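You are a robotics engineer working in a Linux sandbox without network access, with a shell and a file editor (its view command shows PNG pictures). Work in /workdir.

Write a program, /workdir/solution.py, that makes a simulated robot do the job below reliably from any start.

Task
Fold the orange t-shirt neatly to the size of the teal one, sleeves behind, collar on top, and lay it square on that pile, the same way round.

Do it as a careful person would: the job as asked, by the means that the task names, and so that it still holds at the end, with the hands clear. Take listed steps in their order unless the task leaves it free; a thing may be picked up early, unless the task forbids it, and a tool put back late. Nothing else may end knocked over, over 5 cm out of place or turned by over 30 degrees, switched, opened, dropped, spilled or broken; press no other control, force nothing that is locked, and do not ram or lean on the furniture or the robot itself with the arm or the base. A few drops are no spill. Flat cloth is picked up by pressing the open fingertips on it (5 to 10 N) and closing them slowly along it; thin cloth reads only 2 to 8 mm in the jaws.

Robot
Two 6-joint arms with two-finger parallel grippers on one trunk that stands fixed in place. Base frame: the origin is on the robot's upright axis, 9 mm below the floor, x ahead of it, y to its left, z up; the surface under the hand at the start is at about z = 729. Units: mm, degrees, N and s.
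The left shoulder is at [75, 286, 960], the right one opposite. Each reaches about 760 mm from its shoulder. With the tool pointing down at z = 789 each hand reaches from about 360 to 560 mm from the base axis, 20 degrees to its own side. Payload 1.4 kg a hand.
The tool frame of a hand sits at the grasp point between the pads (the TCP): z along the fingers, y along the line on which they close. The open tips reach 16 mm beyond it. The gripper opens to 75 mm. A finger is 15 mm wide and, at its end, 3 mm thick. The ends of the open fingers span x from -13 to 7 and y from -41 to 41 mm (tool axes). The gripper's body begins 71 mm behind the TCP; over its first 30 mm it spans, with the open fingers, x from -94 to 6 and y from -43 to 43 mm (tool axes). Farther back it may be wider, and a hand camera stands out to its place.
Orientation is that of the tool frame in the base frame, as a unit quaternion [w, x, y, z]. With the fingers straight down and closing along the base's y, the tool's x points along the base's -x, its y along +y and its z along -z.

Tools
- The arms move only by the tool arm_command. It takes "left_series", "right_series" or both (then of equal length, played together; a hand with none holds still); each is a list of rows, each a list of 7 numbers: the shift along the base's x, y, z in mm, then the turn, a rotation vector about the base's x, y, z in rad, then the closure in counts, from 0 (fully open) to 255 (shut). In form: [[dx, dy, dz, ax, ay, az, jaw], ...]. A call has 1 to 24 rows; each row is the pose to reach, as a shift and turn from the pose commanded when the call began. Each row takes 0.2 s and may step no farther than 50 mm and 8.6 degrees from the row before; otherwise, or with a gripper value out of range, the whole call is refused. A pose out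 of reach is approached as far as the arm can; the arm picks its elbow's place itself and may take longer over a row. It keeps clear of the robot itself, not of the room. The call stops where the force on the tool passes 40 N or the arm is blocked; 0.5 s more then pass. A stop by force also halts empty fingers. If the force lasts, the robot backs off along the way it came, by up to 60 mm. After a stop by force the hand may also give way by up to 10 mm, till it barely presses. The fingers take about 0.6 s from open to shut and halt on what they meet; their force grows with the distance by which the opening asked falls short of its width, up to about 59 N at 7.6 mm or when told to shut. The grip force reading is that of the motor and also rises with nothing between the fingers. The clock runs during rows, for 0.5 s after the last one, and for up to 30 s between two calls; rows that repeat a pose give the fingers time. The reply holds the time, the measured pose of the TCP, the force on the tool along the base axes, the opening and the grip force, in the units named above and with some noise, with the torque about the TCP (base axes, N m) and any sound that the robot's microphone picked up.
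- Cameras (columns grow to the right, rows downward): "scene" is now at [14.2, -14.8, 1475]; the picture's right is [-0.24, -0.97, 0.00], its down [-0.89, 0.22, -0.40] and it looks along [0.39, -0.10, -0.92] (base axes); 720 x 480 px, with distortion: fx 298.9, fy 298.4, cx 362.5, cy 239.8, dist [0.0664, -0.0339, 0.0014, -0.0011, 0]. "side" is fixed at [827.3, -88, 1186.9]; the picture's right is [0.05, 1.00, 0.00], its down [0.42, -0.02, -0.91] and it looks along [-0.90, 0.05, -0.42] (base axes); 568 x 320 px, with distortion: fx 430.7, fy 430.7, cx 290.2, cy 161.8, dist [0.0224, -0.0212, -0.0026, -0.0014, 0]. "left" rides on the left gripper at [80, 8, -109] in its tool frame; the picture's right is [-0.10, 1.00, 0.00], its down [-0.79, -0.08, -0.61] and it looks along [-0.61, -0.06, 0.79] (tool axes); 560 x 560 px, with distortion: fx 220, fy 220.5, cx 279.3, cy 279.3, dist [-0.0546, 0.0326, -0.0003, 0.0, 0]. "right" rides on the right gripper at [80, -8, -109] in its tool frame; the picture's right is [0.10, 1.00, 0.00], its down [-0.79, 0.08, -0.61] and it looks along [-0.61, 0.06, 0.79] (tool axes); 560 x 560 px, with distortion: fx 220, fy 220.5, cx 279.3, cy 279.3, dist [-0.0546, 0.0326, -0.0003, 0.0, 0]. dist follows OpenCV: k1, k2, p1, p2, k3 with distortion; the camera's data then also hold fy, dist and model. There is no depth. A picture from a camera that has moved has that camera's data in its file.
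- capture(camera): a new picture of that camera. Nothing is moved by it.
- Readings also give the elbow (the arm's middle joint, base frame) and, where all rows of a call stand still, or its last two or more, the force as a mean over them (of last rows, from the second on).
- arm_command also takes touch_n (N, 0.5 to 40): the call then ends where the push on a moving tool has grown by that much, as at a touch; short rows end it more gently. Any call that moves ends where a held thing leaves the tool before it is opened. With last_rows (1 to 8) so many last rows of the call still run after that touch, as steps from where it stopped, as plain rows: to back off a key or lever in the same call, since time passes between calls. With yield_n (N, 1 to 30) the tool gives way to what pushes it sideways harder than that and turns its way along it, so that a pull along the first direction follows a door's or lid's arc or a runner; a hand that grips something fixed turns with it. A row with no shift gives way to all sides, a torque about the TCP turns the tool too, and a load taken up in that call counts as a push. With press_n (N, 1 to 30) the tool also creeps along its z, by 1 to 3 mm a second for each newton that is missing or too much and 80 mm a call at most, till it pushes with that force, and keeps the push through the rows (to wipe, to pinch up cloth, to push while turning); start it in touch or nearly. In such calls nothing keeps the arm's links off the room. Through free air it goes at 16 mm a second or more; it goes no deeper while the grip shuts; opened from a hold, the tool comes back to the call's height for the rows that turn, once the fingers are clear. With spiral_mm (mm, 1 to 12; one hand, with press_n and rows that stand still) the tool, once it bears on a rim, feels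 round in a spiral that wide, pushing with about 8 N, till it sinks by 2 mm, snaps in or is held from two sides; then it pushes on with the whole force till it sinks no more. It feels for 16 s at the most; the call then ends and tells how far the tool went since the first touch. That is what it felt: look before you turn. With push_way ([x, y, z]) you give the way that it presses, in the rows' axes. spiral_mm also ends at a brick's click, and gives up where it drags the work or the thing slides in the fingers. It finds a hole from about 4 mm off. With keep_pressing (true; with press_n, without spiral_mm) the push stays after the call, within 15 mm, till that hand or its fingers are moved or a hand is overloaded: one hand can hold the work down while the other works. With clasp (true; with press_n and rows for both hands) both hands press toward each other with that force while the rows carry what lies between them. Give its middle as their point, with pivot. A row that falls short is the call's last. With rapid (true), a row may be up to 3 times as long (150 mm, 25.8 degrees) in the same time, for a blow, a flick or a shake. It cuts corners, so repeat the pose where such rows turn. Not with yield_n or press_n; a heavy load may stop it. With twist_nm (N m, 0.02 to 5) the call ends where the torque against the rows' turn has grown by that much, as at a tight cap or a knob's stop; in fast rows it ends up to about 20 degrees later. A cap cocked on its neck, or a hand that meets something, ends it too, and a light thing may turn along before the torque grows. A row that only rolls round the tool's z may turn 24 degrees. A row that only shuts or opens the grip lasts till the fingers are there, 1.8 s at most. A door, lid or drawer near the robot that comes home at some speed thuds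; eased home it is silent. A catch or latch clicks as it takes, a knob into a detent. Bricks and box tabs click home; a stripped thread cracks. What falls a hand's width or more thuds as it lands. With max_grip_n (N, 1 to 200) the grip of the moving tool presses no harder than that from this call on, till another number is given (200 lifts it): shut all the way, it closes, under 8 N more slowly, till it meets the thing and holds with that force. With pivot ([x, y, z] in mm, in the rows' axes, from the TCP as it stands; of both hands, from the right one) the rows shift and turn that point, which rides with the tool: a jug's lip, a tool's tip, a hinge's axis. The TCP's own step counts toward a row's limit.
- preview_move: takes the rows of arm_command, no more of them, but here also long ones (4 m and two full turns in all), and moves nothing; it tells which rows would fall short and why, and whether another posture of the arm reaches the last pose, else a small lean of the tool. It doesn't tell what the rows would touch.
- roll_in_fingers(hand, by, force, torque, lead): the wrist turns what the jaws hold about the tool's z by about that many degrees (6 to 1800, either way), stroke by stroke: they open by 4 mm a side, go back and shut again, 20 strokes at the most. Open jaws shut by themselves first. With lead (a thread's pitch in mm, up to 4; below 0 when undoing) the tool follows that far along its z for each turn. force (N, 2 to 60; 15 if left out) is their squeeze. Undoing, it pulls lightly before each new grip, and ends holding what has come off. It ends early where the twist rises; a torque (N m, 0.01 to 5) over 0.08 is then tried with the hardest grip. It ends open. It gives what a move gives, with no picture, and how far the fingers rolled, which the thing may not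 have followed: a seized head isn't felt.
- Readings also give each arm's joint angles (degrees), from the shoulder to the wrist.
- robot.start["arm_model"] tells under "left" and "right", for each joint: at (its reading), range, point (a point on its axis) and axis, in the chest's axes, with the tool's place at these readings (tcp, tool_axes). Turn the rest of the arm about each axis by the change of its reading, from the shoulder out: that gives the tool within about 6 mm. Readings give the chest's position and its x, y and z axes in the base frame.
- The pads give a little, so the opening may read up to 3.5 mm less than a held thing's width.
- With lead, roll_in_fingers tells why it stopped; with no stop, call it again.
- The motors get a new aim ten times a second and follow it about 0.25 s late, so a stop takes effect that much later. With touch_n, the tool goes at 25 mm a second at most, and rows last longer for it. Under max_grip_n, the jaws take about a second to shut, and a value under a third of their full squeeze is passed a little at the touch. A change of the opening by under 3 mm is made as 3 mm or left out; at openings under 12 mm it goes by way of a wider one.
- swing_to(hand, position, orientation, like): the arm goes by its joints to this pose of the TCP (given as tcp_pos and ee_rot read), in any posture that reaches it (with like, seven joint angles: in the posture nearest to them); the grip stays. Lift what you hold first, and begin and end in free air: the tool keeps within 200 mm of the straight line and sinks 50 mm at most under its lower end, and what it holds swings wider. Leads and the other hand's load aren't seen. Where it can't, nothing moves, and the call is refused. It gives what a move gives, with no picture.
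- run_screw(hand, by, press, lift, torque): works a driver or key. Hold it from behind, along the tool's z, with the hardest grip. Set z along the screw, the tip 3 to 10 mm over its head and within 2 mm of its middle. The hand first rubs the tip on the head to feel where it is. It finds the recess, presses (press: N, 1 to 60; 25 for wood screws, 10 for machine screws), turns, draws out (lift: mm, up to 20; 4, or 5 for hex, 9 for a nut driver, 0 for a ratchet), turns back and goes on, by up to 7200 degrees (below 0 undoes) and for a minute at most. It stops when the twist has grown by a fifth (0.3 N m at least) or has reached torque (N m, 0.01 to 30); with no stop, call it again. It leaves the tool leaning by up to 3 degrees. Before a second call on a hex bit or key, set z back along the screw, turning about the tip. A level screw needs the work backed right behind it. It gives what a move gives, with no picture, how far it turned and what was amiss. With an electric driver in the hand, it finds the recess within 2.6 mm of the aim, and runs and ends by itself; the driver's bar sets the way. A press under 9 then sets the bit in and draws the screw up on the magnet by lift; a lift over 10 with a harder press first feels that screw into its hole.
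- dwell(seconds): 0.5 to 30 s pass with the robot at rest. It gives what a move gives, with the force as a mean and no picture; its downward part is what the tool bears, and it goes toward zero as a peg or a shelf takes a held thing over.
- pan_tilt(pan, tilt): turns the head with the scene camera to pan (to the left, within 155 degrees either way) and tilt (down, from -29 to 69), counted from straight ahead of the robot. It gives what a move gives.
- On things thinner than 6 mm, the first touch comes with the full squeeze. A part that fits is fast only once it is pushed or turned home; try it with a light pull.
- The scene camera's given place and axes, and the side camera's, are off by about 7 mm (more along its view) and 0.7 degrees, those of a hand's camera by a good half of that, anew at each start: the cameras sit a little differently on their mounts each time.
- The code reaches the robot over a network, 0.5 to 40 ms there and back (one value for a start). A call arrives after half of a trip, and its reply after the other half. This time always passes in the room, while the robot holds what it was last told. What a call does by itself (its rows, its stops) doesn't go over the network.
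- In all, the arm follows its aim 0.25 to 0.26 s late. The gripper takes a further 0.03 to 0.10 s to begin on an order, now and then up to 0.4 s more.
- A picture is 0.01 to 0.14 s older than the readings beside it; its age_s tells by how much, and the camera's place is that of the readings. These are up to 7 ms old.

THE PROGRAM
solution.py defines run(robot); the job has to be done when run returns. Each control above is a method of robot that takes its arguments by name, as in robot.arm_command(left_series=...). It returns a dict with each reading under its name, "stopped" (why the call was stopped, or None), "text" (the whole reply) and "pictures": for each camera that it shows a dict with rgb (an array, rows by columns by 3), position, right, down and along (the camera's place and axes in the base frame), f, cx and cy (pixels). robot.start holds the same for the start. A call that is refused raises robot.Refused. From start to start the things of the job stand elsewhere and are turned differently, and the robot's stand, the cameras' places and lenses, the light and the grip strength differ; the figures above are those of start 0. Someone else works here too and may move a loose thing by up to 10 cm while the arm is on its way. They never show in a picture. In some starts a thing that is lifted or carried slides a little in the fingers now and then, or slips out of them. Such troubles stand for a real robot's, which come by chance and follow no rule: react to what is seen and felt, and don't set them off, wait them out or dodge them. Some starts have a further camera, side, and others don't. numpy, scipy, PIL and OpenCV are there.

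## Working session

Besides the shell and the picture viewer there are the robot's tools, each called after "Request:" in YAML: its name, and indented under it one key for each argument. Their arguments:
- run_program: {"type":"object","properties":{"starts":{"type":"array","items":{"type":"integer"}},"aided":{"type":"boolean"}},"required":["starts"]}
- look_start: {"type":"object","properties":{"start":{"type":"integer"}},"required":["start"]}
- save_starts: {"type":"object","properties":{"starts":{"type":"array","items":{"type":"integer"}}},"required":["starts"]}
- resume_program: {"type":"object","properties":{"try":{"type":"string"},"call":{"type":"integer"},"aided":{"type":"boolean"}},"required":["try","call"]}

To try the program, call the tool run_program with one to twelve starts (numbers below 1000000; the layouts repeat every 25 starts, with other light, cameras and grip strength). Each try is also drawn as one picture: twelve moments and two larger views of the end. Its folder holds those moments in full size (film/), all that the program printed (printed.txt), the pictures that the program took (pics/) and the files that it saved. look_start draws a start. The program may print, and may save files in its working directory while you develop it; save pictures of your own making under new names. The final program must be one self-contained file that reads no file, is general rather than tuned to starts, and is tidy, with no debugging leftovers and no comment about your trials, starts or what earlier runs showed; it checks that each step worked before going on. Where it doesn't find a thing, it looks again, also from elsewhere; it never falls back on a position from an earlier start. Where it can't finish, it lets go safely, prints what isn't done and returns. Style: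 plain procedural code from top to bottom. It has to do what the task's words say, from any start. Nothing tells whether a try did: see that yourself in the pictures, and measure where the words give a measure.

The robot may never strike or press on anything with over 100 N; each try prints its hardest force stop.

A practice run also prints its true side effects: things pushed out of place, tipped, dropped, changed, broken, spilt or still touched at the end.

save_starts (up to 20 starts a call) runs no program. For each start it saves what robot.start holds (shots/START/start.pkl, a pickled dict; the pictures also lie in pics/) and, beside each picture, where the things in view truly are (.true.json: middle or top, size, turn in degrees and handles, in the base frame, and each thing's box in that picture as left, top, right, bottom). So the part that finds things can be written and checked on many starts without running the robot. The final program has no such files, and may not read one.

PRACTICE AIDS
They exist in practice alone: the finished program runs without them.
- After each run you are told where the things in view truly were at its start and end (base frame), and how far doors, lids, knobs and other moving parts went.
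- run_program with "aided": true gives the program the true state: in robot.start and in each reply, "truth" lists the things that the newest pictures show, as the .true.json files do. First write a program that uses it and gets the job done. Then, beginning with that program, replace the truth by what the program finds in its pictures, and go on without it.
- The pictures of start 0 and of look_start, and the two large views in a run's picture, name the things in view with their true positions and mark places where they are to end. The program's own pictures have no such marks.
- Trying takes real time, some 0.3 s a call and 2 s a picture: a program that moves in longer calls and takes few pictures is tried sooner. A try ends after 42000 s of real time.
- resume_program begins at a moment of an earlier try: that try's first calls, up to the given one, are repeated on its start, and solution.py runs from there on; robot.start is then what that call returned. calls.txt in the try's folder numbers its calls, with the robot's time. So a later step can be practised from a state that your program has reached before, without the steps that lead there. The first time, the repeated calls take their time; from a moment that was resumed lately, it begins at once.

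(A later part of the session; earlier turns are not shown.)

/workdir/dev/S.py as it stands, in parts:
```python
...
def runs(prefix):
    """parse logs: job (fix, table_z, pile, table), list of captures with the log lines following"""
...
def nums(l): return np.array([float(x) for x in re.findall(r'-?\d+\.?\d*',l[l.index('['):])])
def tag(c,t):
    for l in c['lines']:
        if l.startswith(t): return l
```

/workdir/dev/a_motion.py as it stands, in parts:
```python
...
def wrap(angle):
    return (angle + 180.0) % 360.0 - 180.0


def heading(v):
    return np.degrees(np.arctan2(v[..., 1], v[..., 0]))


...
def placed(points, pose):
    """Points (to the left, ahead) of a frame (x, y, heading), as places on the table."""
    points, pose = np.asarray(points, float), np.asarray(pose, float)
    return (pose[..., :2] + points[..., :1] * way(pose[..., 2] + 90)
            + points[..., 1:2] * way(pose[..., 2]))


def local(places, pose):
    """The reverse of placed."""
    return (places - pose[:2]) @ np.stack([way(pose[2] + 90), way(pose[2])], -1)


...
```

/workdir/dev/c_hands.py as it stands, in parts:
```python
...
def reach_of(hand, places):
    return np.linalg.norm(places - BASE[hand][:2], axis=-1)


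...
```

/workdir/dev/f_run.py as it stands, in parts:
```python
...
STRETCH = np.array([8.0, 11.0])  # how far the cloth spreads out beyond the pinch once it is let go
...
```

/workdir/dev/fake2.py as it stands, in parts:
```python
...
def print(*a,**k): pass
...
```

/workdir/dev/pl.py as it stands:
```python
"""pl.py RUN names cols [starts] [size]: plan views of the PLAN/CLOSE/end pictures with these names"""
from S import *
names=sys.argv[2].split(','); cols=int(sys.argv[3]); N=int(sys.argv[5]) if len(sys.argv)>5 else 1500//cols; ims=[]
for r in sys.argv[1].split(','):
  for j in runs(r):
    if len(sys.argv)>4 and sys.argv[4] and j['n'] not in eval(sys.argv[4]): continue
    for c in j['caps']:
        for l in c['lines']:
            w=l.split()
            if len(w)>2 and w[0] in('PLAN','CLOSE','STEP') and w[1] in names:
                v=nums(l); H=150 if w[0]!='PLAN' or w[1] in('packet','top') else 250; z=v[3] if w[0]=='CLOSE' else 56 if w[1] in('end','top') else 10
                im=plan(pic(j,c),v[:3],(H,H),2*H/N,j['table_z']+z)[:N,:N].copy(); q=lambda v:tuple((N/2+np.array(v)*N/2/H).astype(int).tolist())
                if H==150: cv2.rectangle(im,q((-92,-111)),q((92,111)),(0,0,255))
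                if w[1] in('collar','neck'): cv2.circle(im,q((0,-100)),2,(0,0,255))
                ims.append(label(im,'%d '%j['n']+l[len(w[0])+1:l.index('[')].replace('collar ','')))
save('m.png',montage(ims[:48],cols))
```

Request:
run_program:
  starts: [441,444,445,437,438,442,434,449,446,427,429,435]
  aided: true

```text
start 441: the program ran to its end; ended at 949 s after 416 calls; force stops 0; side effects: none; picture: runs/075_start441/film.png
truly, at the start (base frame, mm): orange t-shirt middle [381.0, 139.0, 753.0], its own corners (two of the hem, then the upper outer ends) [[349.0, 122.0, 725.0], [396.0, 119.0, 725.0], [451.0, 79.0, 725.0], [338.0, 224.0, 725.0]], the middle of its top edge [433.0, 179.0, 725.0], 21% lying open
truly, at the end (base frame, mm): orange t-shirt middle [668.0, -25.0, 778.0], its own corners (two of the hem, then the upper outer ends) [[735.0, 33.0, 771.0], [766.0, -2.0, 777.0], [650.0, -52.0, 771.0], [714.0, -53.0, 782.0]], the middle of its top edge [774.0, 19.0, 768.0], 26% lying open

start 444: the program ran to its end; ended at 625 s after 332 calls; force stops 0; side effects: guest pile was pushed out of place; picture: runs/075_start444/film.png
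truly, at the start (base frame, mm): orange t-shirt middle [437.0, 367.0, 751.0], its own corners (two of the hem, then the upper outer ends) [[419.0, 335.0, 722.0], [460.0, 359.0, 722.0], [527.0, 356.0, 722.0], [354.0, 415.0, 722.0]], the middle of its top edge [458.0, 429.0, 722.0], 21% lying open
truly, at the end (base frame, mm): orange t-shirt middle [615.0, 126.0, 727.0], its own corners (two of the hem, then the upper outer ends) [[649.0, -135.0, 734.0], [523.0, 118.0, 733.0], [728.0, 325.0, 741.0], [404.0, 71.0, 724.0]], the middle of its top edge [552.0, 285.0, 723.0], 61% lying open

start 445: the program ran to its end; ended at 803 s after 347 calls; force stops 0; side effects: none; picture: runs/075_start445/film.png
truly, at the start (base frame, mm): orange t-shirt middle [311.0, 167.0, 755.0], its own corners (two of the hem, then the upper outer ends) [[299.0, 132.0, 726.0], [335.0, 162.0, 726.0], [403.0, 169.0, 726.0], [222.0, 201.0, 726.0]], the middle of its top edge [322.0, 231.0, 726.0], 21% lying open; folded teal t-shirt middle [661.0, 78.0, 756.0], turned -55.0 degrees; folded blue t-shirt middle [657.0, 78.0, 735.0], turned -58.0 degrees
truly, at the end (base frame, mm): orange t-shirt middle [646.0, 65.0, 776.0], its own corners (two of the hem, then the upper outer ends) [[694.0, 144.0, 773.0], [733.0, 112.0, 778.0], [630.0, 118.0, 776.0], [684.0, 48.0, 780.0]], the middle of its top edge [743.0, 125.0, 769.0], 28% lying open

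start 437: the program ran to its end; ended at 398 s after 180 calls; force stops 0; side effects: none; picture: runs/075_start437/film.png
truly, at the start (base frame, mm): orange t-shirt middle [381.0, 243.0, 740.0], its own corners (two of the hem, then the upper outer ends) [[348.0, 226.0, 712.0], [395.0, 223.0, 712.0], [449.0, 182.0, 711.0], [339.0, 329.0, 711.0]], the middle of its top edge [433.0, 282.0, 712.0], 20% lying open; folded teal t-shirt middle [473.0, -75.0, 741.0], turned -112.0 degrees; folded blue t-shirt middle [472.0, -69.0, 720.0], turned -115.0 degrees
truly, at the end (base frame, mm): orange t-shirt middle [473.0, -67.0, 764.0], its own corners (two of the hem, then the upper outer ends) [[556.0, -53.0, 762.0], [555.0, -129.0, 763.0], [432.0, -64.0, 756.0], [479.0, -112.0, 776.0]], the middle of its top edge [574.0, -117.0, 759.0], 27% lying open

start 438: the program ran to its end; ended at 392 s after 192 calls; force stops 0; side effects: none; picture: runs/075_start438/film.png
truly, at the start (base frame, mm): orange t-shirt middle [502.0, 3.0, 743.0], its own corners (two of the hem, then the upper outer ends) [[478.0, 32.0, 714.0], [486.0, -15.0, 714.0], [458.0, -77.0, 714.0], [576.0, 63.0, 714.0]], the middle of its top edge [552.0, -39.0, 714.0], 21% lying open; folded teal t-shirt middle [207.0, -337.0, 744.0], turned -104.0 degrees; folded blue t-shirt middle [203.0, -335.0, 723.0], turned -106.0 degrees
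truly, at the end (base frame, mm): orange t-shirt middle [238.0, -349.0, 766.0], its own corners (two of the hem, then the upper outer ends) [[333.0, -323.0, 764.0], [299.0, -395.0, 763.0], [263.0, -291.0, 774.0], [259.0, -364.0, 759.0]], the middle of its top edge [355.0, -353.0, 753.0], 28% lying open; folded teal t-shirt middle [240.0, -342.0, 744.0], turned -99.0 degrees; folded blue t-shirt middle [240.0, -342.0, 723.0], turned -104.0 degrees

start 442: the program ran to its end; ended at 498 s after 235 calls; force stops 0; side effects: none; picture: runs/075_start442/film.png
truly, at the start (base frame, mm): orange t-shirt middle [589.0, 38.0, 745.0], its own corners (two of the hem, then the upper outer ends) [[559.0, 58.0, 717.0], [580.0, 16.0, 717.0], [571.0, -51.0, 716.0], [643.0, 117.0, 716.0]], the middle of its top edge [649.0, 13.0, 717.0], 21% lying open; folded teal t-shirt middle [313.0, -201.0, 746.0], turned -160.0 degrees; folded blue t-shirt middle [318.0, -193.0, 725.0], turned -163.0 degrees
truly, at the end (base frame, mm): orange t-shirt middle [311.0, -204.0, 769.0], its own corners (two of the hem, then the upper outer ends) [[355.0, -277.0, 763.0], [321.0, -316.0, 768.0], [293.0, -184.0, 764.0], [290.0, -230.0, 779.0]], the middle of its top edge [334.0, -313.0, 768.0], 28% lying open; folded teal t-shirt middle [314.0, -203.0, 746.0], turned -160.0 degrees; folded blue t-shirt middle [321.0, -203.0, 725.0], turned -164.0 degrees

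start 434: the program ran to its end; ended at 899 s after 422 calls; force stops 0; side effects: none; picture: runs/075_start434/film.png
truly, at the start (base frame, mm): orange t-shirt middle [504.0, 80.0, 747.0], its own corners (two of the hem, then the upper outer ends) [[478.0, 107.0, 718.0], [489.0, 61.0, 718.0], [466.0, -3.0, 718.0], [573.0, 145.0, 718.0]], the middle of its top edge [556.0, 42.0, 718.0], 21% lying open; folded teal t-shirt middle [261.0, -183.0, 748.0], turned -136.0 degrees; folded blue t-shirt middle [262.0, -180.0, 727.0], turned -138.0 degrees
truly, at the end (base frame, mm): orange t-shirt middle [283.0, -187.0, 770.0], its own corners (two of the hem, then the upper outer ends) [[355.0, -255.0, 764.0], [310.0, -313.0, 773.0], [230.0, -169.0, 763.0], [279.0, -218.0, 768.0]], the middle of its top edge [343.0, -272.0, 767.0], 29% lying open; folded teal t-shirt middle [295.0, -184.0, 748.0], turned -136.0 degrees; folded blue t-shirt middle [299.0, -187.0, 727.0], turned -138.0 degrees

start 449: the program ran to its end; ended at 356 s after 171 calls; force stops 0; side effects: none; picture: runs/075_start449/film.png
truly, at the start (base frame, mm): orange t-shirt middle [428.0, -93.0, 747.0], its own corners (two of the hem, then the upper outer ends) [[402.0, -67.0, 719.0], [413.0, -113.0, 719.0], [390.0, -176.0, 718.0], [497.0, -28.0, 718.0]], the middle of its top edge [480.0, -131.0, 719.0], 21% lying open; folded teal t-shirt middle [262.0, -382.0, 748.0], turned -126.0 degrees; folded blue t-shirt middle [266.0, -377.0, 727.0], turned -129.0 degrees
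truly, at the end (base frame, mm): orange t-shirt middle [283.0, -393.0, 772.0], its own corners (two of the hem, then the upper outer ends) [[381.0, -419.0, 771.0], [338.0, -446.0, 769.0], [322.0, -369.0, 775.0], [254.0, -385.0, 764.0]], the middle of its top edge [382.0, -434.0, 764.0], 26% lying open; folded teal t-shirt middle [294.0, -394.0, 748.0], turned -119.0 degrees; folded blue t-shirt middle [303.0, -389.0, 727.0], turned -123.0 degrees

start 446: the program ran to its end; ended at 673 s after 336 calls; force stops 0; side effects: none; picture: runs/075_start446/film.png
truly, at the start (base frame, mm): orange t-shirt middle [434.0, 268.0, 757.0], its own corners (two of the hem, then the upper outer ends) [[398.0, 275.0, 728.0], [433.0, 244.0, 728.0], [451.0, 179.0, 728.0], [453.0, 362.0, 728.0]], the middle of its top edge [499.0, 268.0, 728.0], 21% lying open; folded teal t-shirt middle [458.0, -170.0, 758.0], turned -94.0 degrees; folded blue t-shirt middle [457.0, -169.0, 737.0], turned -96.0 degrees
truly, at the end (base frame, mm): orange t-shirt middle [542.0, 190.0, 733.0], its own corners (two of the hem, then the upper outer ends) [[537.0, -37.0, 740.0], [363.0, 26.0, 731.0], [365.0, 361.0, 735.0], [596.0, 252.0, 728.0]], the middle of its top edge [626.0, 372.0, 729.0], 76% lying open

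start 427: the program ran to its end; ended at 426 s after 216 calls; force stops 0; side effects: none; picture: runs/075_start427/film.png
truly, at the start (base frame, mm): orange t-shirt middle [523.0, 119.0, 757.0], its own corners (two of the hem, then the upper outer ends) [[490.0, 136.0, 728.0], [515.0, 96.0, 728.0], [512.0, 28.0, 728.0], [569.0, 202.0, 728.0]], the middle of its top edge [585.0, 99.0, 728.0], 21% lying open; folded teal t-shirt middle [357.0, -204.0, 758.0], turned -132.0 degrees; folded blue t-shirt middle [355.0, -203.0, 737.0], turned -135.0 degrees
truly, at the end (base frame, mm): orange t-shirt middle [340.0, -210.0, 781.0], its own corners (two of the hem, then the upper outer ends) [[426.0, -249.0, 777.0], [381.0, -302.0, 775.0], [354.0, -212.0, 780.0], [328.0, -234.0, 787.0]], the middle of its top edge [421.0, -294.0, 770.0], 27% lying open; folded teal t-shirt middle [357.0, -204.0, 758.0], turned -132.0 degrees; folded blue t-shirt middle [355.0, -203.0, 737.0], turned -135.0 degrees

start 429: the program ran to its end; ended at 908 s after 432 calls; force stops 0; side effects: none; picture: runs/075_start429/film.png
truly, at the start (base frame, mm): orange t-shirt middle [403.0, -93.0, 755.0], its own corners (two of the hem, then the upper outer ends) [[369.0, -105.0, 727.0], [415.0, -114.0, 727.0], [464.0, -161.0, 726.0], [373.0, -3.0, 726.0]], the middle of its top edge [460.0, -60.0, 727.0], 21% lying open; folded teal t-shirt middle [494.0, -526.0, 756.0], turned -108.0 degrees; folded blue t-shirt middle [492.0, -520.0, 735.0], turned -110.0 degrees
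truly, at the end (base frame, mm): orange t-shirt middle [474.0, -521.0, 779.0], its own corners (two of the hem, then the upper outer ends) [[581.0, -511.0, 774.0], [570.0, -555.0, 778.0], [420.0, -508.0, 775.0], [484.0, -575.0, 793.0]], the middle of its top edge [577.0, -552.0, 781.0], 26% lying open; folded teal t-shirt middle [494.0, -527.0, 756.0], turned -108.0 degrees; folded blue t-shirt middle [492.0, -520.0, 735.0], turned -110.0 degrees

start 435: the program ran to its end; ended at 309 s after 161 calls; force stops 0; side effects: none; picture: runs/075_start435/film.png
truly, at the start (base frame, mm): orange t-shirt middle [382.0, -192.0, 753.0], its own corners (two of the hem, then the upper outer ends) [[352.0, -171.0, 724.0], [371.0, -214.0, 724.0], [360.0, -281.0, 724.0], [439.0, -115.0, 724.0]], the middle of its top edge [441.0, -220.0, 724.0], 21% lying open; folded teal t-shirt middle [335.0, -465.0, 754.0], turned -145.0 degrees; folded blue t-shirt middle [335.0, -463.0, 733.0], turned -148.0 degrees
truly, at the end (base frame, mm): orange t-shirt middle [329.0, -457.0, 777.0], its own corners (two of the hem, then the upper outer ends) [[420.0, -506.0, 775.0], [364.0, -526.0, 769.0], [373.0, -462.0, 790.0], [343.0, -429.0, 774.0]], the middle of its top edge [404.0, -541.0, 766.0], 27% lying open; folded teal t-shirt middle [335.0, -465.0, 754.0], turned -145.0 degrees; folded blue t-shirt middle [335.0, -463.0, 733.0], turned -148.0 degrees
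```

```bash
cd /workdir/dev && python3 sum.py 075
```

```text
427 t426.3 make_room sp 266 low1 357 HEM 336 low1 419 low1 383 HEM 302 (23 w101 m0.78) S1@122 side side S2@152 H4@164 sl sl T@185 NEAT push_home NEAT
429 t907.9 make_room sp 215 low1 252 low1 298 low1 321 HEM 281 (10 w95 m0.71) S1@108 side side S2@138 H4@150 sl sl sl sl T@181 UNNEAT take_off_pile draw_nearer make_room BAD:pile low1 442 low1 398 low1 463 low1 359 sp 468 low1 425 HEM 283 (27 w100 m0.35) S1@315 side side side S2@358 H4@370 sl sl sl sl T@401 NEAT push_home NEAT
434 t899.4 make_room sp 394 HEM 279 (21 w98 m0.89) S1@67 side side side side S2@123 H4@135 sl sl PM153:85 PM154:4 sl sl T@166 NEAT push_home PM193:63 UNNEAT take_off_pile draw_nearer make_room BAD:pile low1 315 low1 323 low1 297 low1 261 low1 450 HEM 275 (16 w108 m0.78) S1@291 side side side side S2@347 H4@359 sl sl PM377:69 sl T@385 UNNEAT push_home PM412:68 UNNEAT BAD:pile Not done: the t-shirt does not lie neatly on the pile.
435 t308.7 make_room sp 377 HEM 252 (21 w100 m0.83) S1@66 side side S2@96 H4@108 sl sl T@130 NEAT push_home NEAT
437 t398.4 make_room sl PM41:179 PM42:92 sp 447 HEM 274 (30 w99 m0.80) S1@75 side side S2@105 H4@117 sl sl sl PM140:182 PM141:87 sl T@148 NEAT push_home NEAT
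438 t392.2 make_room sp miss sp !reach48 miss sp 364 HEM 277 (40 w99 m0.80) S1@82 side side S2@112 H4@124 sl sl PM142:82 PM143:14 sl T@150 NEAT push_home PM176:59 PM182:7 NEAT
441 t949.0 make_room sl PM40:143 PM41:51 sp 411 HEM 286 (30 w103 m0.83) S1@73 side side S2@103 H4@115 sl sl sl PM138:142 PM139:8 sl T@146 UNNEAT take_off_pile draw_nearer make_room sl PM185:173 PM186:10 BAD:pile sp 467 low1 414 low1 503 low2 297 low1 475 low1 402 HEM 282 (22 w101 m0.27) S1@291 side side side S2@334 H4@346 sl sl sl PM369:129 PM370:50 sl T@377 UNNEAT push_home PM405:146 PM406:3 UNNEAT BAD:pile Not done: the t-shirt does not lie neatly on the pile.
442 t498.2 make_room sp 239 low1 348 low1 395 low1 312 low1 465 low1 403 HEM 257 (16 w104 m0.74) S1@131 side side S2@161 H4@173 sl sl PM191:71 sl T@198 NEAT push_home PM225:69 NEAT
444 t625.3 make_room sl PM40:160 PM41:161 sl PM46:52 draw_nearer low1 239 low1 303 low1 334 low1 448 low1 412 HEM 280 (18 w104 m0.28) S1@140 side miss !reach170 miss !reach180 miss sp 471 draw_nearer sp 352 low1 309 low1 467 low1 359 HEM 284 (14 w107 m0.73) S1@284 side sp 419 low1 430 Not done: the pile is not back in its place. Not done: the t-shirt is not folded.
445 t802.8 make_room sl PM40:137 PM41:61 sl PM45:38 sp 415 HEM 293 (18 w99 m0.77) S1@78 side side S2@108 H4@120 sl sl sl PM143:154 PM144:9 sl T@151 UNNEAT take_off_pile draw_nearer make_room sl PM190:182 PM191:28 BAD:pile sp 403 low1 415 HEM 286 (24 w103 m0.77) S1@235 side side S2@265 H4@277 sl sl sl PM300:171 PM301:40 sl T@308 UNNEAT push_home PM336:117 PM337:76 UNNEAT BAD:pile Not done: the t-shirt does not lie neatly on the pile.
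446 t671.8 make_room sp 442 HEM 282 (23 w90 m0.87) S1@67 side !reach82 side S2@97 H4@109 sl !reach111 sl sl sl T@142 UNNEAT take_off_pile draw_nearer make_room BAD:pile low1 430 low1 388 HEM 438 !reach220 low2 404 HEM miss HEM 447 low1 406 low1 444 low1 387 HEM 269 (36 w104 m0.28) S1@317 side Not done: the t-shirt is not folded.
449 t355.8 make_room sp 371 HEM 268 (33 w99 m0.85) S1@66 side side S2@96 H4@108 sl sl PM126:83 PM127:9 sl T@134 NEAT push_home PM161:59 NEAT
```

```bash
cd /workdir/dev && python3 t15.py 075; cat t15.py; python3 pl.py 075 T 5 "[427,429,434,435,437,438,441,442,445,446,449]" 300
```

```text
427 size [194.0, 217.0] miss [ 5.1 -4.  -0.1] side 1 pred 2 -> ['187', '217'] [-10.6   8.7   0.9] w8.2  yaw-55 lean0 True
429 size [189.0, 217.0] miss [ 0.4 -0.2  5.2] side 1 pred 2 -> ['191', '212'] [ 6.  -9.  12.7] w8.3  yaw-25 lean25 True
434 size [194.0, 229.0] miss [-6.5  1.7  1.1] side 1 pred -0 -> ['201', '219'] [1.9 0.6 6.5] w8.4  yaw-65 lean-0 True
435 size [184.0, 229.0] miss [11.2 -1.1  2.3] side 1 pred 4 -> ['189', '224'] [ 1.6  0.5 10.3] w6.0  yaw-65 lean0 True
437 size [186.0, 226.0] miss [ 5.8 17.6  3.3] side 1 pred 0 -> ['188', '220'] [ 7.9 -1.   0.5] w5.5  yaw-35 lean39 True
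438 size [187.0, 232.0] miss [6.4 1.5 3. ] side 1 pred 3 -> ['180', '224'] [-9.1 13.5  3. ] w6.5  yaw-25 lean-10 True
441 size [194.0, 225.0] miss [0.6 4.4 1.6] side 1 pred 0 -> ['211', '219'] [ 6.5 -4.6  8.2] w6.2  yaw15 lean39 True
442 size [190.0, 220.0] miss [ 8.8  3.8 -2. ] side 1 pred 2 -> ['190', '218'] [-6.3 10.9  1.1] w7.2  yaw-90 lean0 True
445 size [192.0, 222.0] miss [-0.4 -1.1  1.7] side 1 pred 2 -> ['205', '222'] [12.3 -3.5 15.6] w5.6  yaw40 lean32 True
446 size [181.0, 230.0] miss [-4.4  5.   1.3] side 1 pred 2 -> ['183', '230'] [  2.9 -16.5   3.8] w6.3  yaw-15 lean25 True
449 size [182.0, 218.0] miss [ 8.1  2.8 -2.4] side 1 pred 4 -> ['186', '212'] [-3.  -0.1  6.2] w7.3  yaw-50 lean-0 True
exec(open('S.py').read())
for r in sys.argv[1].split(','):
  for j in runs(r):
    L=open(j['dir']+'/log.txt').read().split('\n'); pk=None; done=False; w=None
    for k,l in enumerate(L):
        if l.startswith('PLAN packet'): pk=l
        if l.startswith('<< pinch'): pin=l; w=L[k-1].split()[-1]
        if l.startswith('PLAN top') and not done:
            done=True; a=[float(x) for x in pk.split()[2:5]]; v=nums(pk); side=v[6]; st=BESIDE_PILE*[side,1]+v[3:5]; t=nums(l)
            drawdir=np.degrees(np.arctan2(st[1],abs(st[0]))); gd=np.degrees(np.arctan2(54,a[0]/2-18))
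            print(j['n'],'size',a[:2],'miss',v[3:6],'side',int(side),'pred %.0f'%(side*(gd-drawdir)),'->',l.split()[2:4],t[3:6],w,pin.split(']')[1])
```

View /workdir/tmp/m.png

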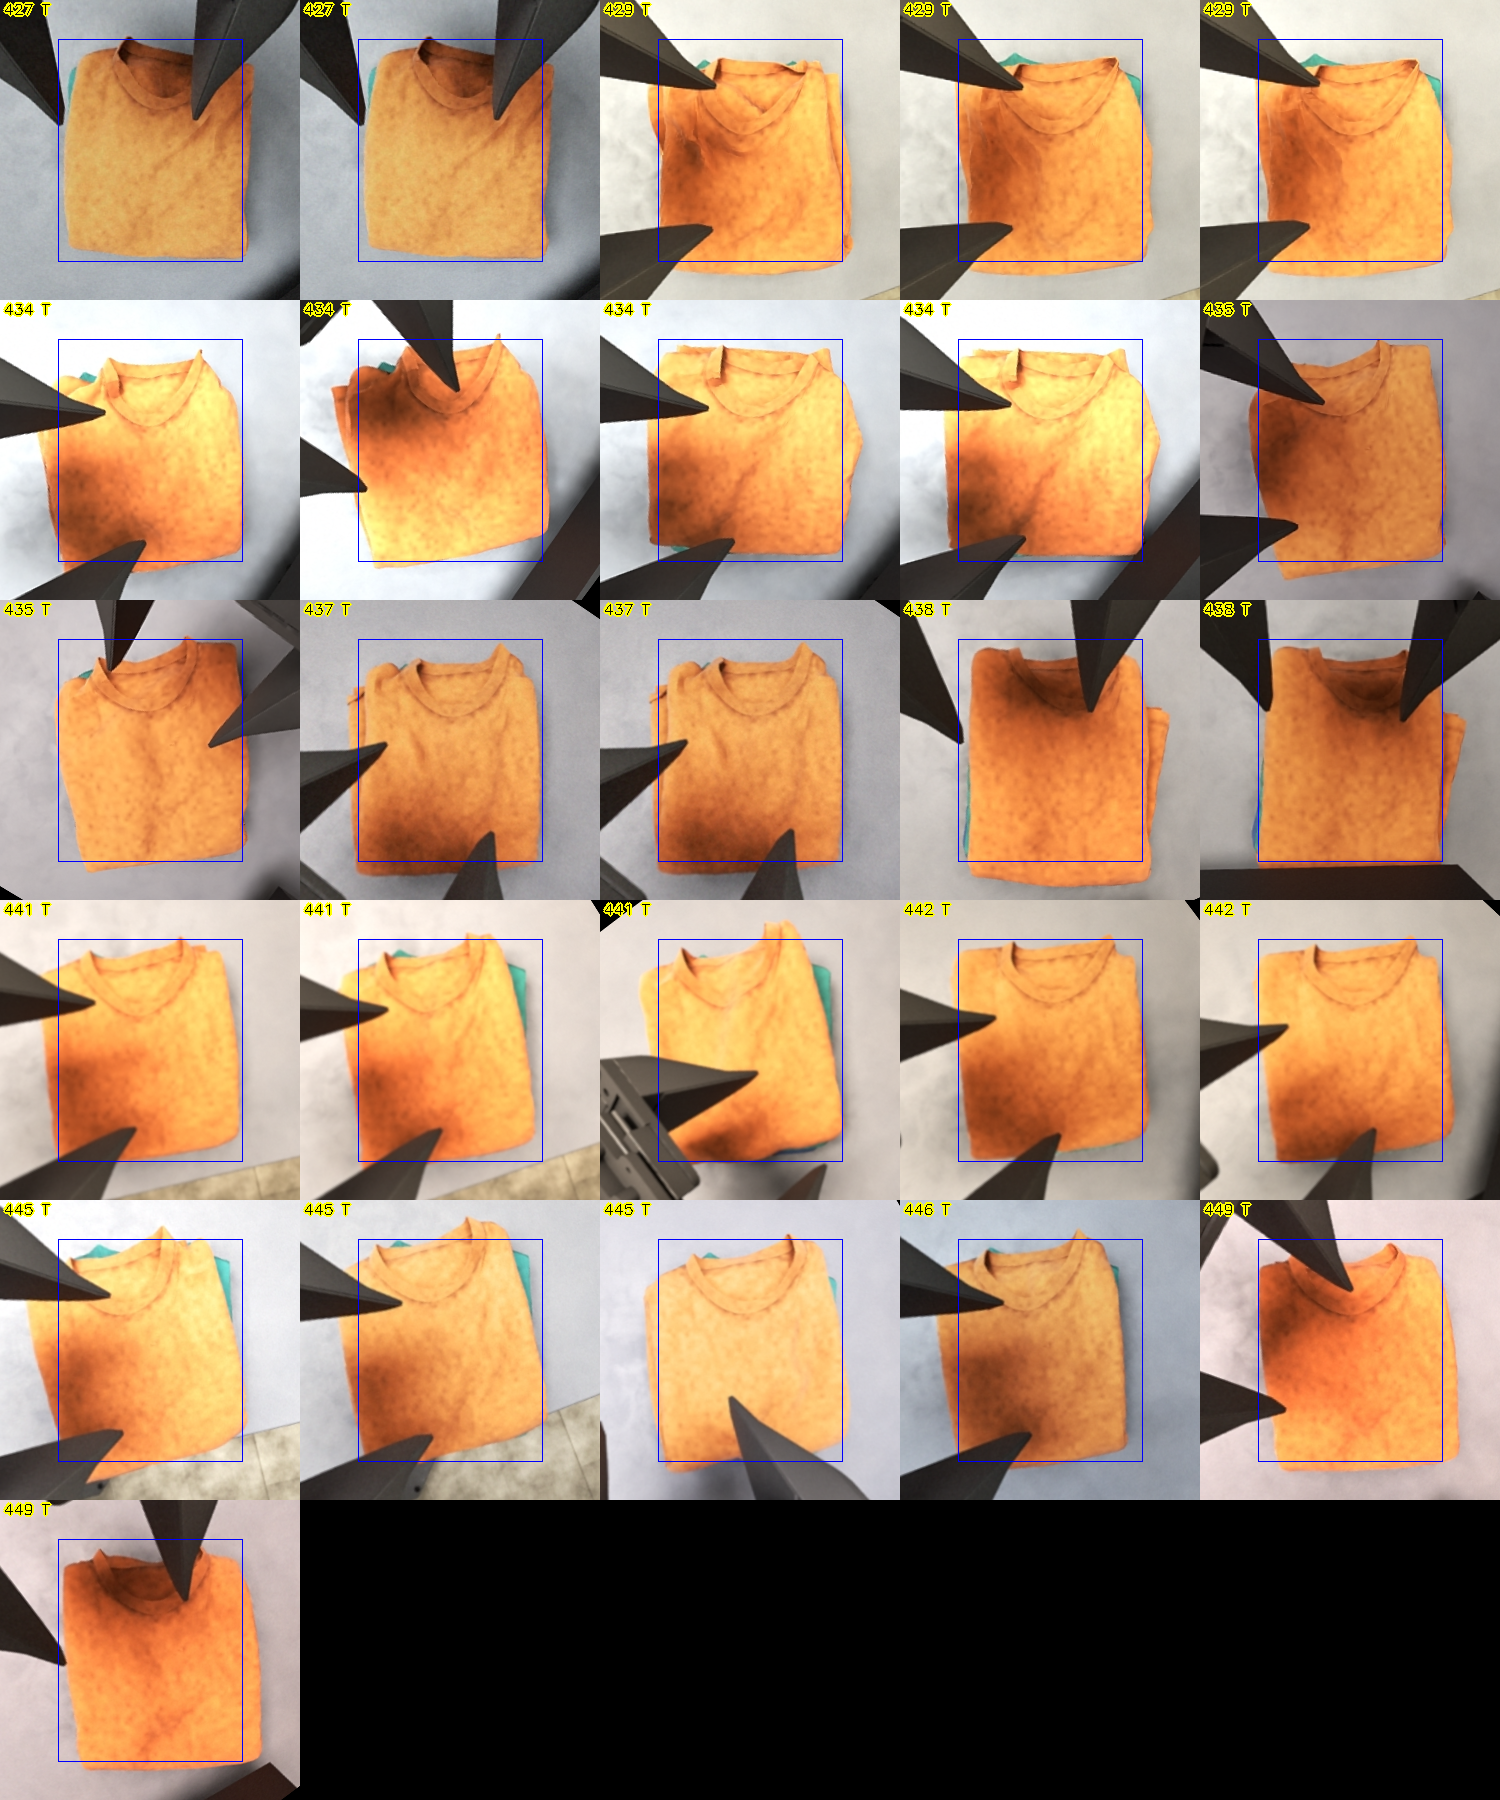

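```bash
cd /workdir/dev && cat > t15.py <<'EOF'
exec(open('S.py').read())
for r in sys.argv[1].split(','):
  for j in runs(r):
    L=open(j['dir']+'/log.txt').read().split('\n'); pk=None; w=None; out=[]
    for k,l in enumerate(L):
        if l.startswith('PLAN packet'): pk=l; sh=None
        if l.startswith('<< pinch'): pin=l; w=L[k-1].split()[-1]
        if l.startswith('PLAN short') : sh=nums(l)
        if l.startswith('PLAN top'):
            t=nums(l); s='%sx%s j%s %d,%d,%.0f'%(*l.split()[2:5],*t[3:6].round())
            if pk:
                v=nums(pk); out.append('\n%s %d %sx%s miss %d,%d,%.0f %s %s %s short %s -> '%(r,j['n'],*pk.split()[2:4],*v[3:6].round(),pk.split()[-2][0],w,pin.split(']')[1].split()[1],sh is not None and sh.round().astype(int))+s); pk=None
            else: out.append('| '+s)
    print(*out,end='')
EOF
python3 t15.py 064,070,075; echo
```

```text
064 376 202x209 miss 9,-4,1 r w6.7 lean-10 short [-2 -4] -> 194x205 j6 -9,-2,0 | 195x212 j6 -9,-10,-1 | 192x218 j9 -8,-12,-2
064 379 202x214 miss 3,1,-4 r w6.2 lean25 short [-2 -2] -> 270x211 j23 38,-15,5 | 244x217 j35 6,-23,5 | 244x219 j33 1,-25,7 | 244x220 j33 0,-24,8
064 383 177x213 miss 18,-2,2 r w6.7 lean-0 short [-2 -4] -> 198x204 j6 -9,2,9 | 195x210 j5 -6,-1,10
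064 384 199x218 miss -3,5,1 r w6.2 lean-0 short [-5 -3] -> 197x219 j5 -9,6,1 | 198x224 j4 -13,-5,-2 | 193x223 j6 19,-1,8
064 387 201x218 miss 3,4,-0 l w6.0 lean34 short [-1 -3] -> 195x216 j6 -8,-15,5 | 195x220 j5 -4,-17,7 | 195x221 j4 -3,-17,9
064 388 187x234 miss 7,1,4 r w6.7 lean-10 short [-2 -2] -> 197x233 j6 -16,-1,2 | 198x234 j7 -14,-1,3
064 391 200x223 miss -13,-8,-4 r w6.3 lean36 short [-3 -2] -> 235x217 j12 10,-16,7 | 243x222 j23 12,-21,12 | 242x218 j21 18,-18,5
064 392 194x220 miss 5,2,3 r w8.0 lean0 short [-1 -2] -> 182x219 j4 -11,-11,3 | 183x222 j4 -12,-13,5 | 183x223 j3 -13,-14,4
064 396 185x208 miss 7,0,-1 r w7.0 lean27 short [-3 -4] -> 200x200 j13 9,-7,12 | 201x212 j11 9,-13,13 | 201x212 j12 9,-13,12
064 399 185x211 miss 10,2,-1 r w7.8 lean-0 short [-2 -4] -> 196x211 j9 -18,-9,3 | 192x215 j9 -16,-11,3
070 400 175x218 miss 10,-1,2 r w7.2 lean0 short [-2 -4] -> 185x219 j8 -2,-5,4 | 184x224 j7 -2,-4,4 | 184x224 j7 -2,-4,5
070 401 173x220 miss 10,-2,3 r w7.6 lean-0 short [-2 -3] -> 176x218 j5 -6,-9,3 | 177x222 j8 -6,-9,4 | 177x220 j7 -5,-9,5
070 403 178x223 miss 0,-6,1 r w7.0 lean0 short [-5 -1] -> 198x218 j3 7,2,8 | 196x223 j5 11,-4,5
070 406 189x215 miss 4,-4,4 r w9.2 lean0 short [-2 -4] -> 191x215 j4 -8,9,-0 | 192x224 j5 -9,-3,-1 | 192x224 j5 -9,-3,-1
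070 408 174x235 miss 15,7,2 r w6.0 lean-0 short [ 0 -3] -> 183x223 j11 -8,-8,-1 | 183x226 j6 -8,-7,-1 | 186x218 j6 -10,-1,-0
070 411 193x219 miss 14,21,-1 r w6.8 lean5 short [-1 -2] -> 210x213 j5 6,-3,7 | 207x220 j2 8,-10,5
070 412 190x229 miss 22,2,7 l w7.8 lean39 short [-5 -6] -> 196x224 j9 2,-8,-3 | 196x228 j8 3,-11,-2 | 190x229 j5 -2,-9,1
070 413 177x219 miss 4,1,-0 r w8.6 lean0 short [-2 -4] -> 172x219 j4 -9,-7,3 | 173x221 j4 -9,-8,3 | 172x218 j3 -7,-8,-1
070 421 189x206 miss -6,-4,-2 r w5.7 lean25 short [-2 -4] -> 198x223 j9 10,-15,13 | 200x226 j6 13,-15,12
070 423 178x233 miss 10,-2,4 r w7.3 lean20 short [-1 -3] -> 189x224 j6 11,-11,-0 | 190x228 j7 12,-10,-0 | 189x228 j7 12,-9,-1
075 427 194x217 miss 5,-4,-0 r w8.2 lean0 short [-4 -4] -> 187x217 j4 -11,9,1 | 188x227 j4 -9,-3,1 | 188x227 j4 -9,-3,0
075 429 189x217 miss 0,0,5 r w8.3 lean25 short [-3 -3] -> 191x212 j6 6,-9,13 | 190x223 j7 7,-16,8 
075 429 178x223 miss -2,-1,3 r w8.0 lean24 short [-3 -3] -> 190x211 j5 3,-11,10 | 190x221 j5 4,-15,6 | 190x221 j5 4,-15,6
075 434 194x229 miss -6,2,1 r w8.4 lean-0 short [-4 -3] -> 201x219 j6 2,1,6 | 204x228 j4 -1,-9,5 | 205x227 j3 -5,-3,8 
075 434 204x222 miss 4,6,-1 r w8.4 lean-0 short [-3 -3] -> 209x218 j4 -7,13,-5 | 211x227 j4 -12,6,-6 | 210x223 j5 -9,6,-4
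075 435 184x229 miss 11,-1,2 r w6.0 lean0 short [-1 -5] -> 189x224 j4 2,0,10 | 189x231 j5 -4,-9,6 | 189x231 j5 -6,-9,6
075 437 186x226 miss 6,18,3 l w5.5 lean39 short [-3 -2] -> 188x220 j11 8,-1,0 | 190x225 j12 4,-10,1 | 190x225 j12 4,-10,1
075 438 187x232 miss 6,2,3 r w6.5 lean-10 short [-3 -5] -> 180x224 j12 -9,14,3 | 182x233 j9 -11,3,1 | 183x218 j8 -11,9,-2
075 441 194x225 miss 1,4,2 r w6.2 lean39 short [-5 -3] -> 211x219 j4 6,-5,8 | 210x225 j4 6,-12,8 
075 441 180x228 miss -3,6,0 r w6.7 lean46 short [-5 -2] -> 197x222 j8 9,-2,10 | 196x230 j8 5,-14,9 | 198x227 j11 5,-7,12
075 442 190x220 miss 9,4,-2 r w7.2 lean0 short [-6 -2] -> 190x218 j4 -6,11,1 | 191x224 j3 -3,6,5 | 191x224 j3 -8,5,6
075 445 192x222 miss 0,-1,2 r w5.6 lean32 short [-2 -4] -> 205x222 j4 12,-4,16 | 205x227 j4 11,-14,13 
075 445 193x222 miss 0,0,-5 r w6.2 lean35 short [-4 -4] -> 205x217 j5 13,0,12 | 205x225 j5 11,-4,11 | 204x221 j9 13,-5,11
075 446 181x230 miss -4,5,1 r w6.3 lean25 short [-2 -4] -> 183x230 j9 3,-16,4 | 185x234 j9 4,-18,4
075 449 182x218 miss 8,3,-2 r w7.3 lean-0 short [-2 -3] -> 186x212 j3 -3,0,6 | 186x220 j3 -4,-9,4 | 186x221 j3 -7,-6,3
```

```bash
cd /workdir/dev && head -c 600 ../runs/075_start445/calls.txt; echo; cat > t18.py <<'EOF'
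exec(open('S.py').read())
rows=[]
for r in sys.argv[1].split(','):
  for j in runs(r):
    L=open(j['dir']+'/log.txt').read().split('\n'); pk=None
    for k,l in enumerate(L):
        if l.startswith('PLAN packet'): pk=l
        if l.startswith('<< pinch'): pin=l; w=float(L[k-1].split()[-1][1:]) if L[k-1].split()[-1][0]=='w' else 0
        if l.startswith('PLAN top') and pk:
            t=nums(l); v=nums(pk); p=nums(pin); hand=pk.split()[-2]; size=[float(x) for x in pk.split()[2:4]]; s2=[float(x) for x in l.split()[2:4]]; pk=None
            g=local(p[:2],v[:3]); g0=local(p[:2],t[:3]); d=g0-g-STRETCH
            # course of the draw against the line from the grip to the middle
            pred=heading(-g)-heading(d)
            rows.append([int(r),j['n'],wrap(2*(p[2]-v[2]))/2,p[3],reach_of(hand,p[:2]),reach_of(hand,placed(g,t[:3])),w,*size,v[5],pred,wrap(heading(t[:2])-t[2]),s2[0]-size[0],t[5]])
R=np.array(rows); names='run n yaw lean r0 r1 w W L a0 pred view dW ang'.split()
R=R[R[:,-2]<30]
if len(sys.argv)>2:
    print(names)
    for r in R: print(r.round().astype(int))
for k in range(2,13): print(names[k],'r=%.2f'%np.corrcoef(R[:,k],R[:,-1])[0,1],end='; ')
print()
res=[]
for n in (1,2,3):
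  for c in itertools.combinations(range(2,12),n):
    A=np.c_[R[:,c],np.ones(len(R))]; H=A@np.linalg.pinv(A); e=(R[:,-1]-H@R[:,-1])/(1-np.diag(H)); res.append((e.std(),[names[k] for k in c],np.linalg.pinv(A)@R[:,-1]))
print('sd',R[:,-1].std(),'mean',R[:,-1].mean(),len(R))
for e,c,x in sorted(res,key=lambda t:t[0])[:8]: print('%.2f'%e,c,['%.3f'%v for v in x])
EOF
python3 t18.py 064,070,075 v
```

```text
1 2.8 s arm_command
2 4.1 s pan_tilt
3 4.1 s capture
4 5.6 s capture
5 8.0 s arm_command
6 9.9 s arm_command
7 10.8 s arm_command
8 11.7 s arm_command
9 12.7 s arm_command
10 14.5 s arm_command
11 16.4 s arm_command
12 18.5 s arm_command
13 18.5 s capture
14 19.7 s arm_command
15 19.8 s capture
16 20.7 s arm_command
17 22.7 s arm_command
18 22.7 s capture
19 23.8 s arm_command
20 23.9 s capture
21 24.8 s arm_command
22 26.8 s arm_command
23 26.9 s capture
24 28.0 s arm_command
25 28.0 s capture
26 29.0 s arm_command
27 30.2 s arm_command
28 30.2 s capture
29 31.4 s arm_command
30 31.4 s captur
['run', 'n', 'yaw', 'lean', 'r0', 'r1', 'w', 'W', 'L', 'a0', 'pred', 'view', 'dW', 'ang']
[ 64 376 -16 -10 400 228   7 202 209   1   2 -35  -8   0]
[ 64 383 -16   0 387 312   7 177 213   2   9 -43  21   9]
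[ 64 384 -15   0 474 208   6 199 218   1   0  30  -2   1]
[ 64 387 -15  34 627 558   6 201 218   0  -1   9  -6   5]
[ 64 388 -14 -10 409 229   7 187 234   4   4 -31  10   2]
[ 64 392 -14   0 473 201   8 194 220   3   2   6 -12   3]
[ 64 396  -2  27 578 338   7 185 208  -1   5 -14  15  12]
[ 64 399 -16   0 391 317   8 185 211  -1   5 -49  11   3]
[ 70 400 -13   0 424 374   7 175 218   2   9 -50  10   4]
[ 70 401 -15   0 471 235   8 173 220   3   6 -15   3   3]
[ 70 403 -14   0 378 383   7 178 223   1   7 -69  20   8]
[ 70 406 -15   0 484 219   9 189 215   4   4  -4   2   0]
[ 70 408 -16   0 446 285   6 174 235   2   7 -25   9  -1]
[ 70 411 -14   5 500 475   7 193 219  -1   4 -61  17   7]
[ 70 412 -48  39 660 662   8 190 229   7   3 -13   6  -3]
[ 70 413 -15   0 437 258   9 177 219   0   6 -30  -5   3]
[ 70 421 -14  25 564 349   6 189 206  -2   5 -16   9  13]
[ 70 423 -14  20 552 405   7 178 233   4   3 -31  11   0]
[ 75 427 -13   0 495 218   8 194 217   0   2  13  -7   1]
[ 75 429 -13  25 587 457   8 189 217   5   6 -24   2  13]
[ 75 429 -17  24 580 454   8 178 223   3   6 -28  12  10]
[ 75 434 -17   0 454 188   8 194 229   1   5  18   7   6]
[ 75 434 -17   0 464 180   8 204 222  -1   0  13   5  -5]
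[ 75 435 -13   0 485 242   6 184 229   2   8   3   5  10]
[ 75 437 -17  39 646 549   6 186 226   3   0  12   2   0]
[ 75 438 -14 -10 390 203   6 187 232   3   5 -34  -7   3]
[ 75 441 -16  39 644 493   6 194 225   2   3 -35  17   8]
[ 75 441  -6  46 662 477   7 180 228   0   3 -29  17  10]
[ 75 442 -14   0 458 195   7 190 220  -2   4  37   0   1]
[ 75 445   0  32 617 479   6 192 222   2   0 -43  13  16]
[ 75 445 -11  35 620 461   6 193 222  -5   2 -36  12  12]
[ 75 446 -12  25 575 350   6 181 230   1   4 -18   2   4]
[ 75 449 -17   0 454 259   7 182 218  -2   7 -18   4   6]
yaw r=0.53; lean r=0.40; r0 r=0.32; r1 r=0.31; w r=-0.33; W r=-0.16; L r=-0.24; a0 r=-0.22; pred r=0.28; view r=-0.37; dW r=0.48; 
sd 5.035729931323808 mean 4.972424242424243 33
3.49 ['yaw', 'lean', 'pred'] ['0.388', '0.171', '0.921', '4.880']
3.61 ['yaw', 'r0', 'pred'] ['0.398', '0.033', '1.040', '-10.248']
3.66 ['yaw', 'r1', 'pred'] ['0.472', '0.021', '0.751', '1.564']
3.80 ['yaw', 'lean', 'view'] ['0.358', '0.118', '-0.057', '7.772']
3.85 ['yaw', 'r0', 'view'] ['0.358', '0.022', '-0.070', '-2.224']
4.00 ['yaw', 'r1'] ['0.458', '0.018', '5.606']
4.04 ['yaw', 'r1', 'view'] ['0.434', '0.016', '-0.030', '5.455']
4.06 ['yaw', 'r1', 'L'] ['0.437', '0.018', '-0.121', '31.994']
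```

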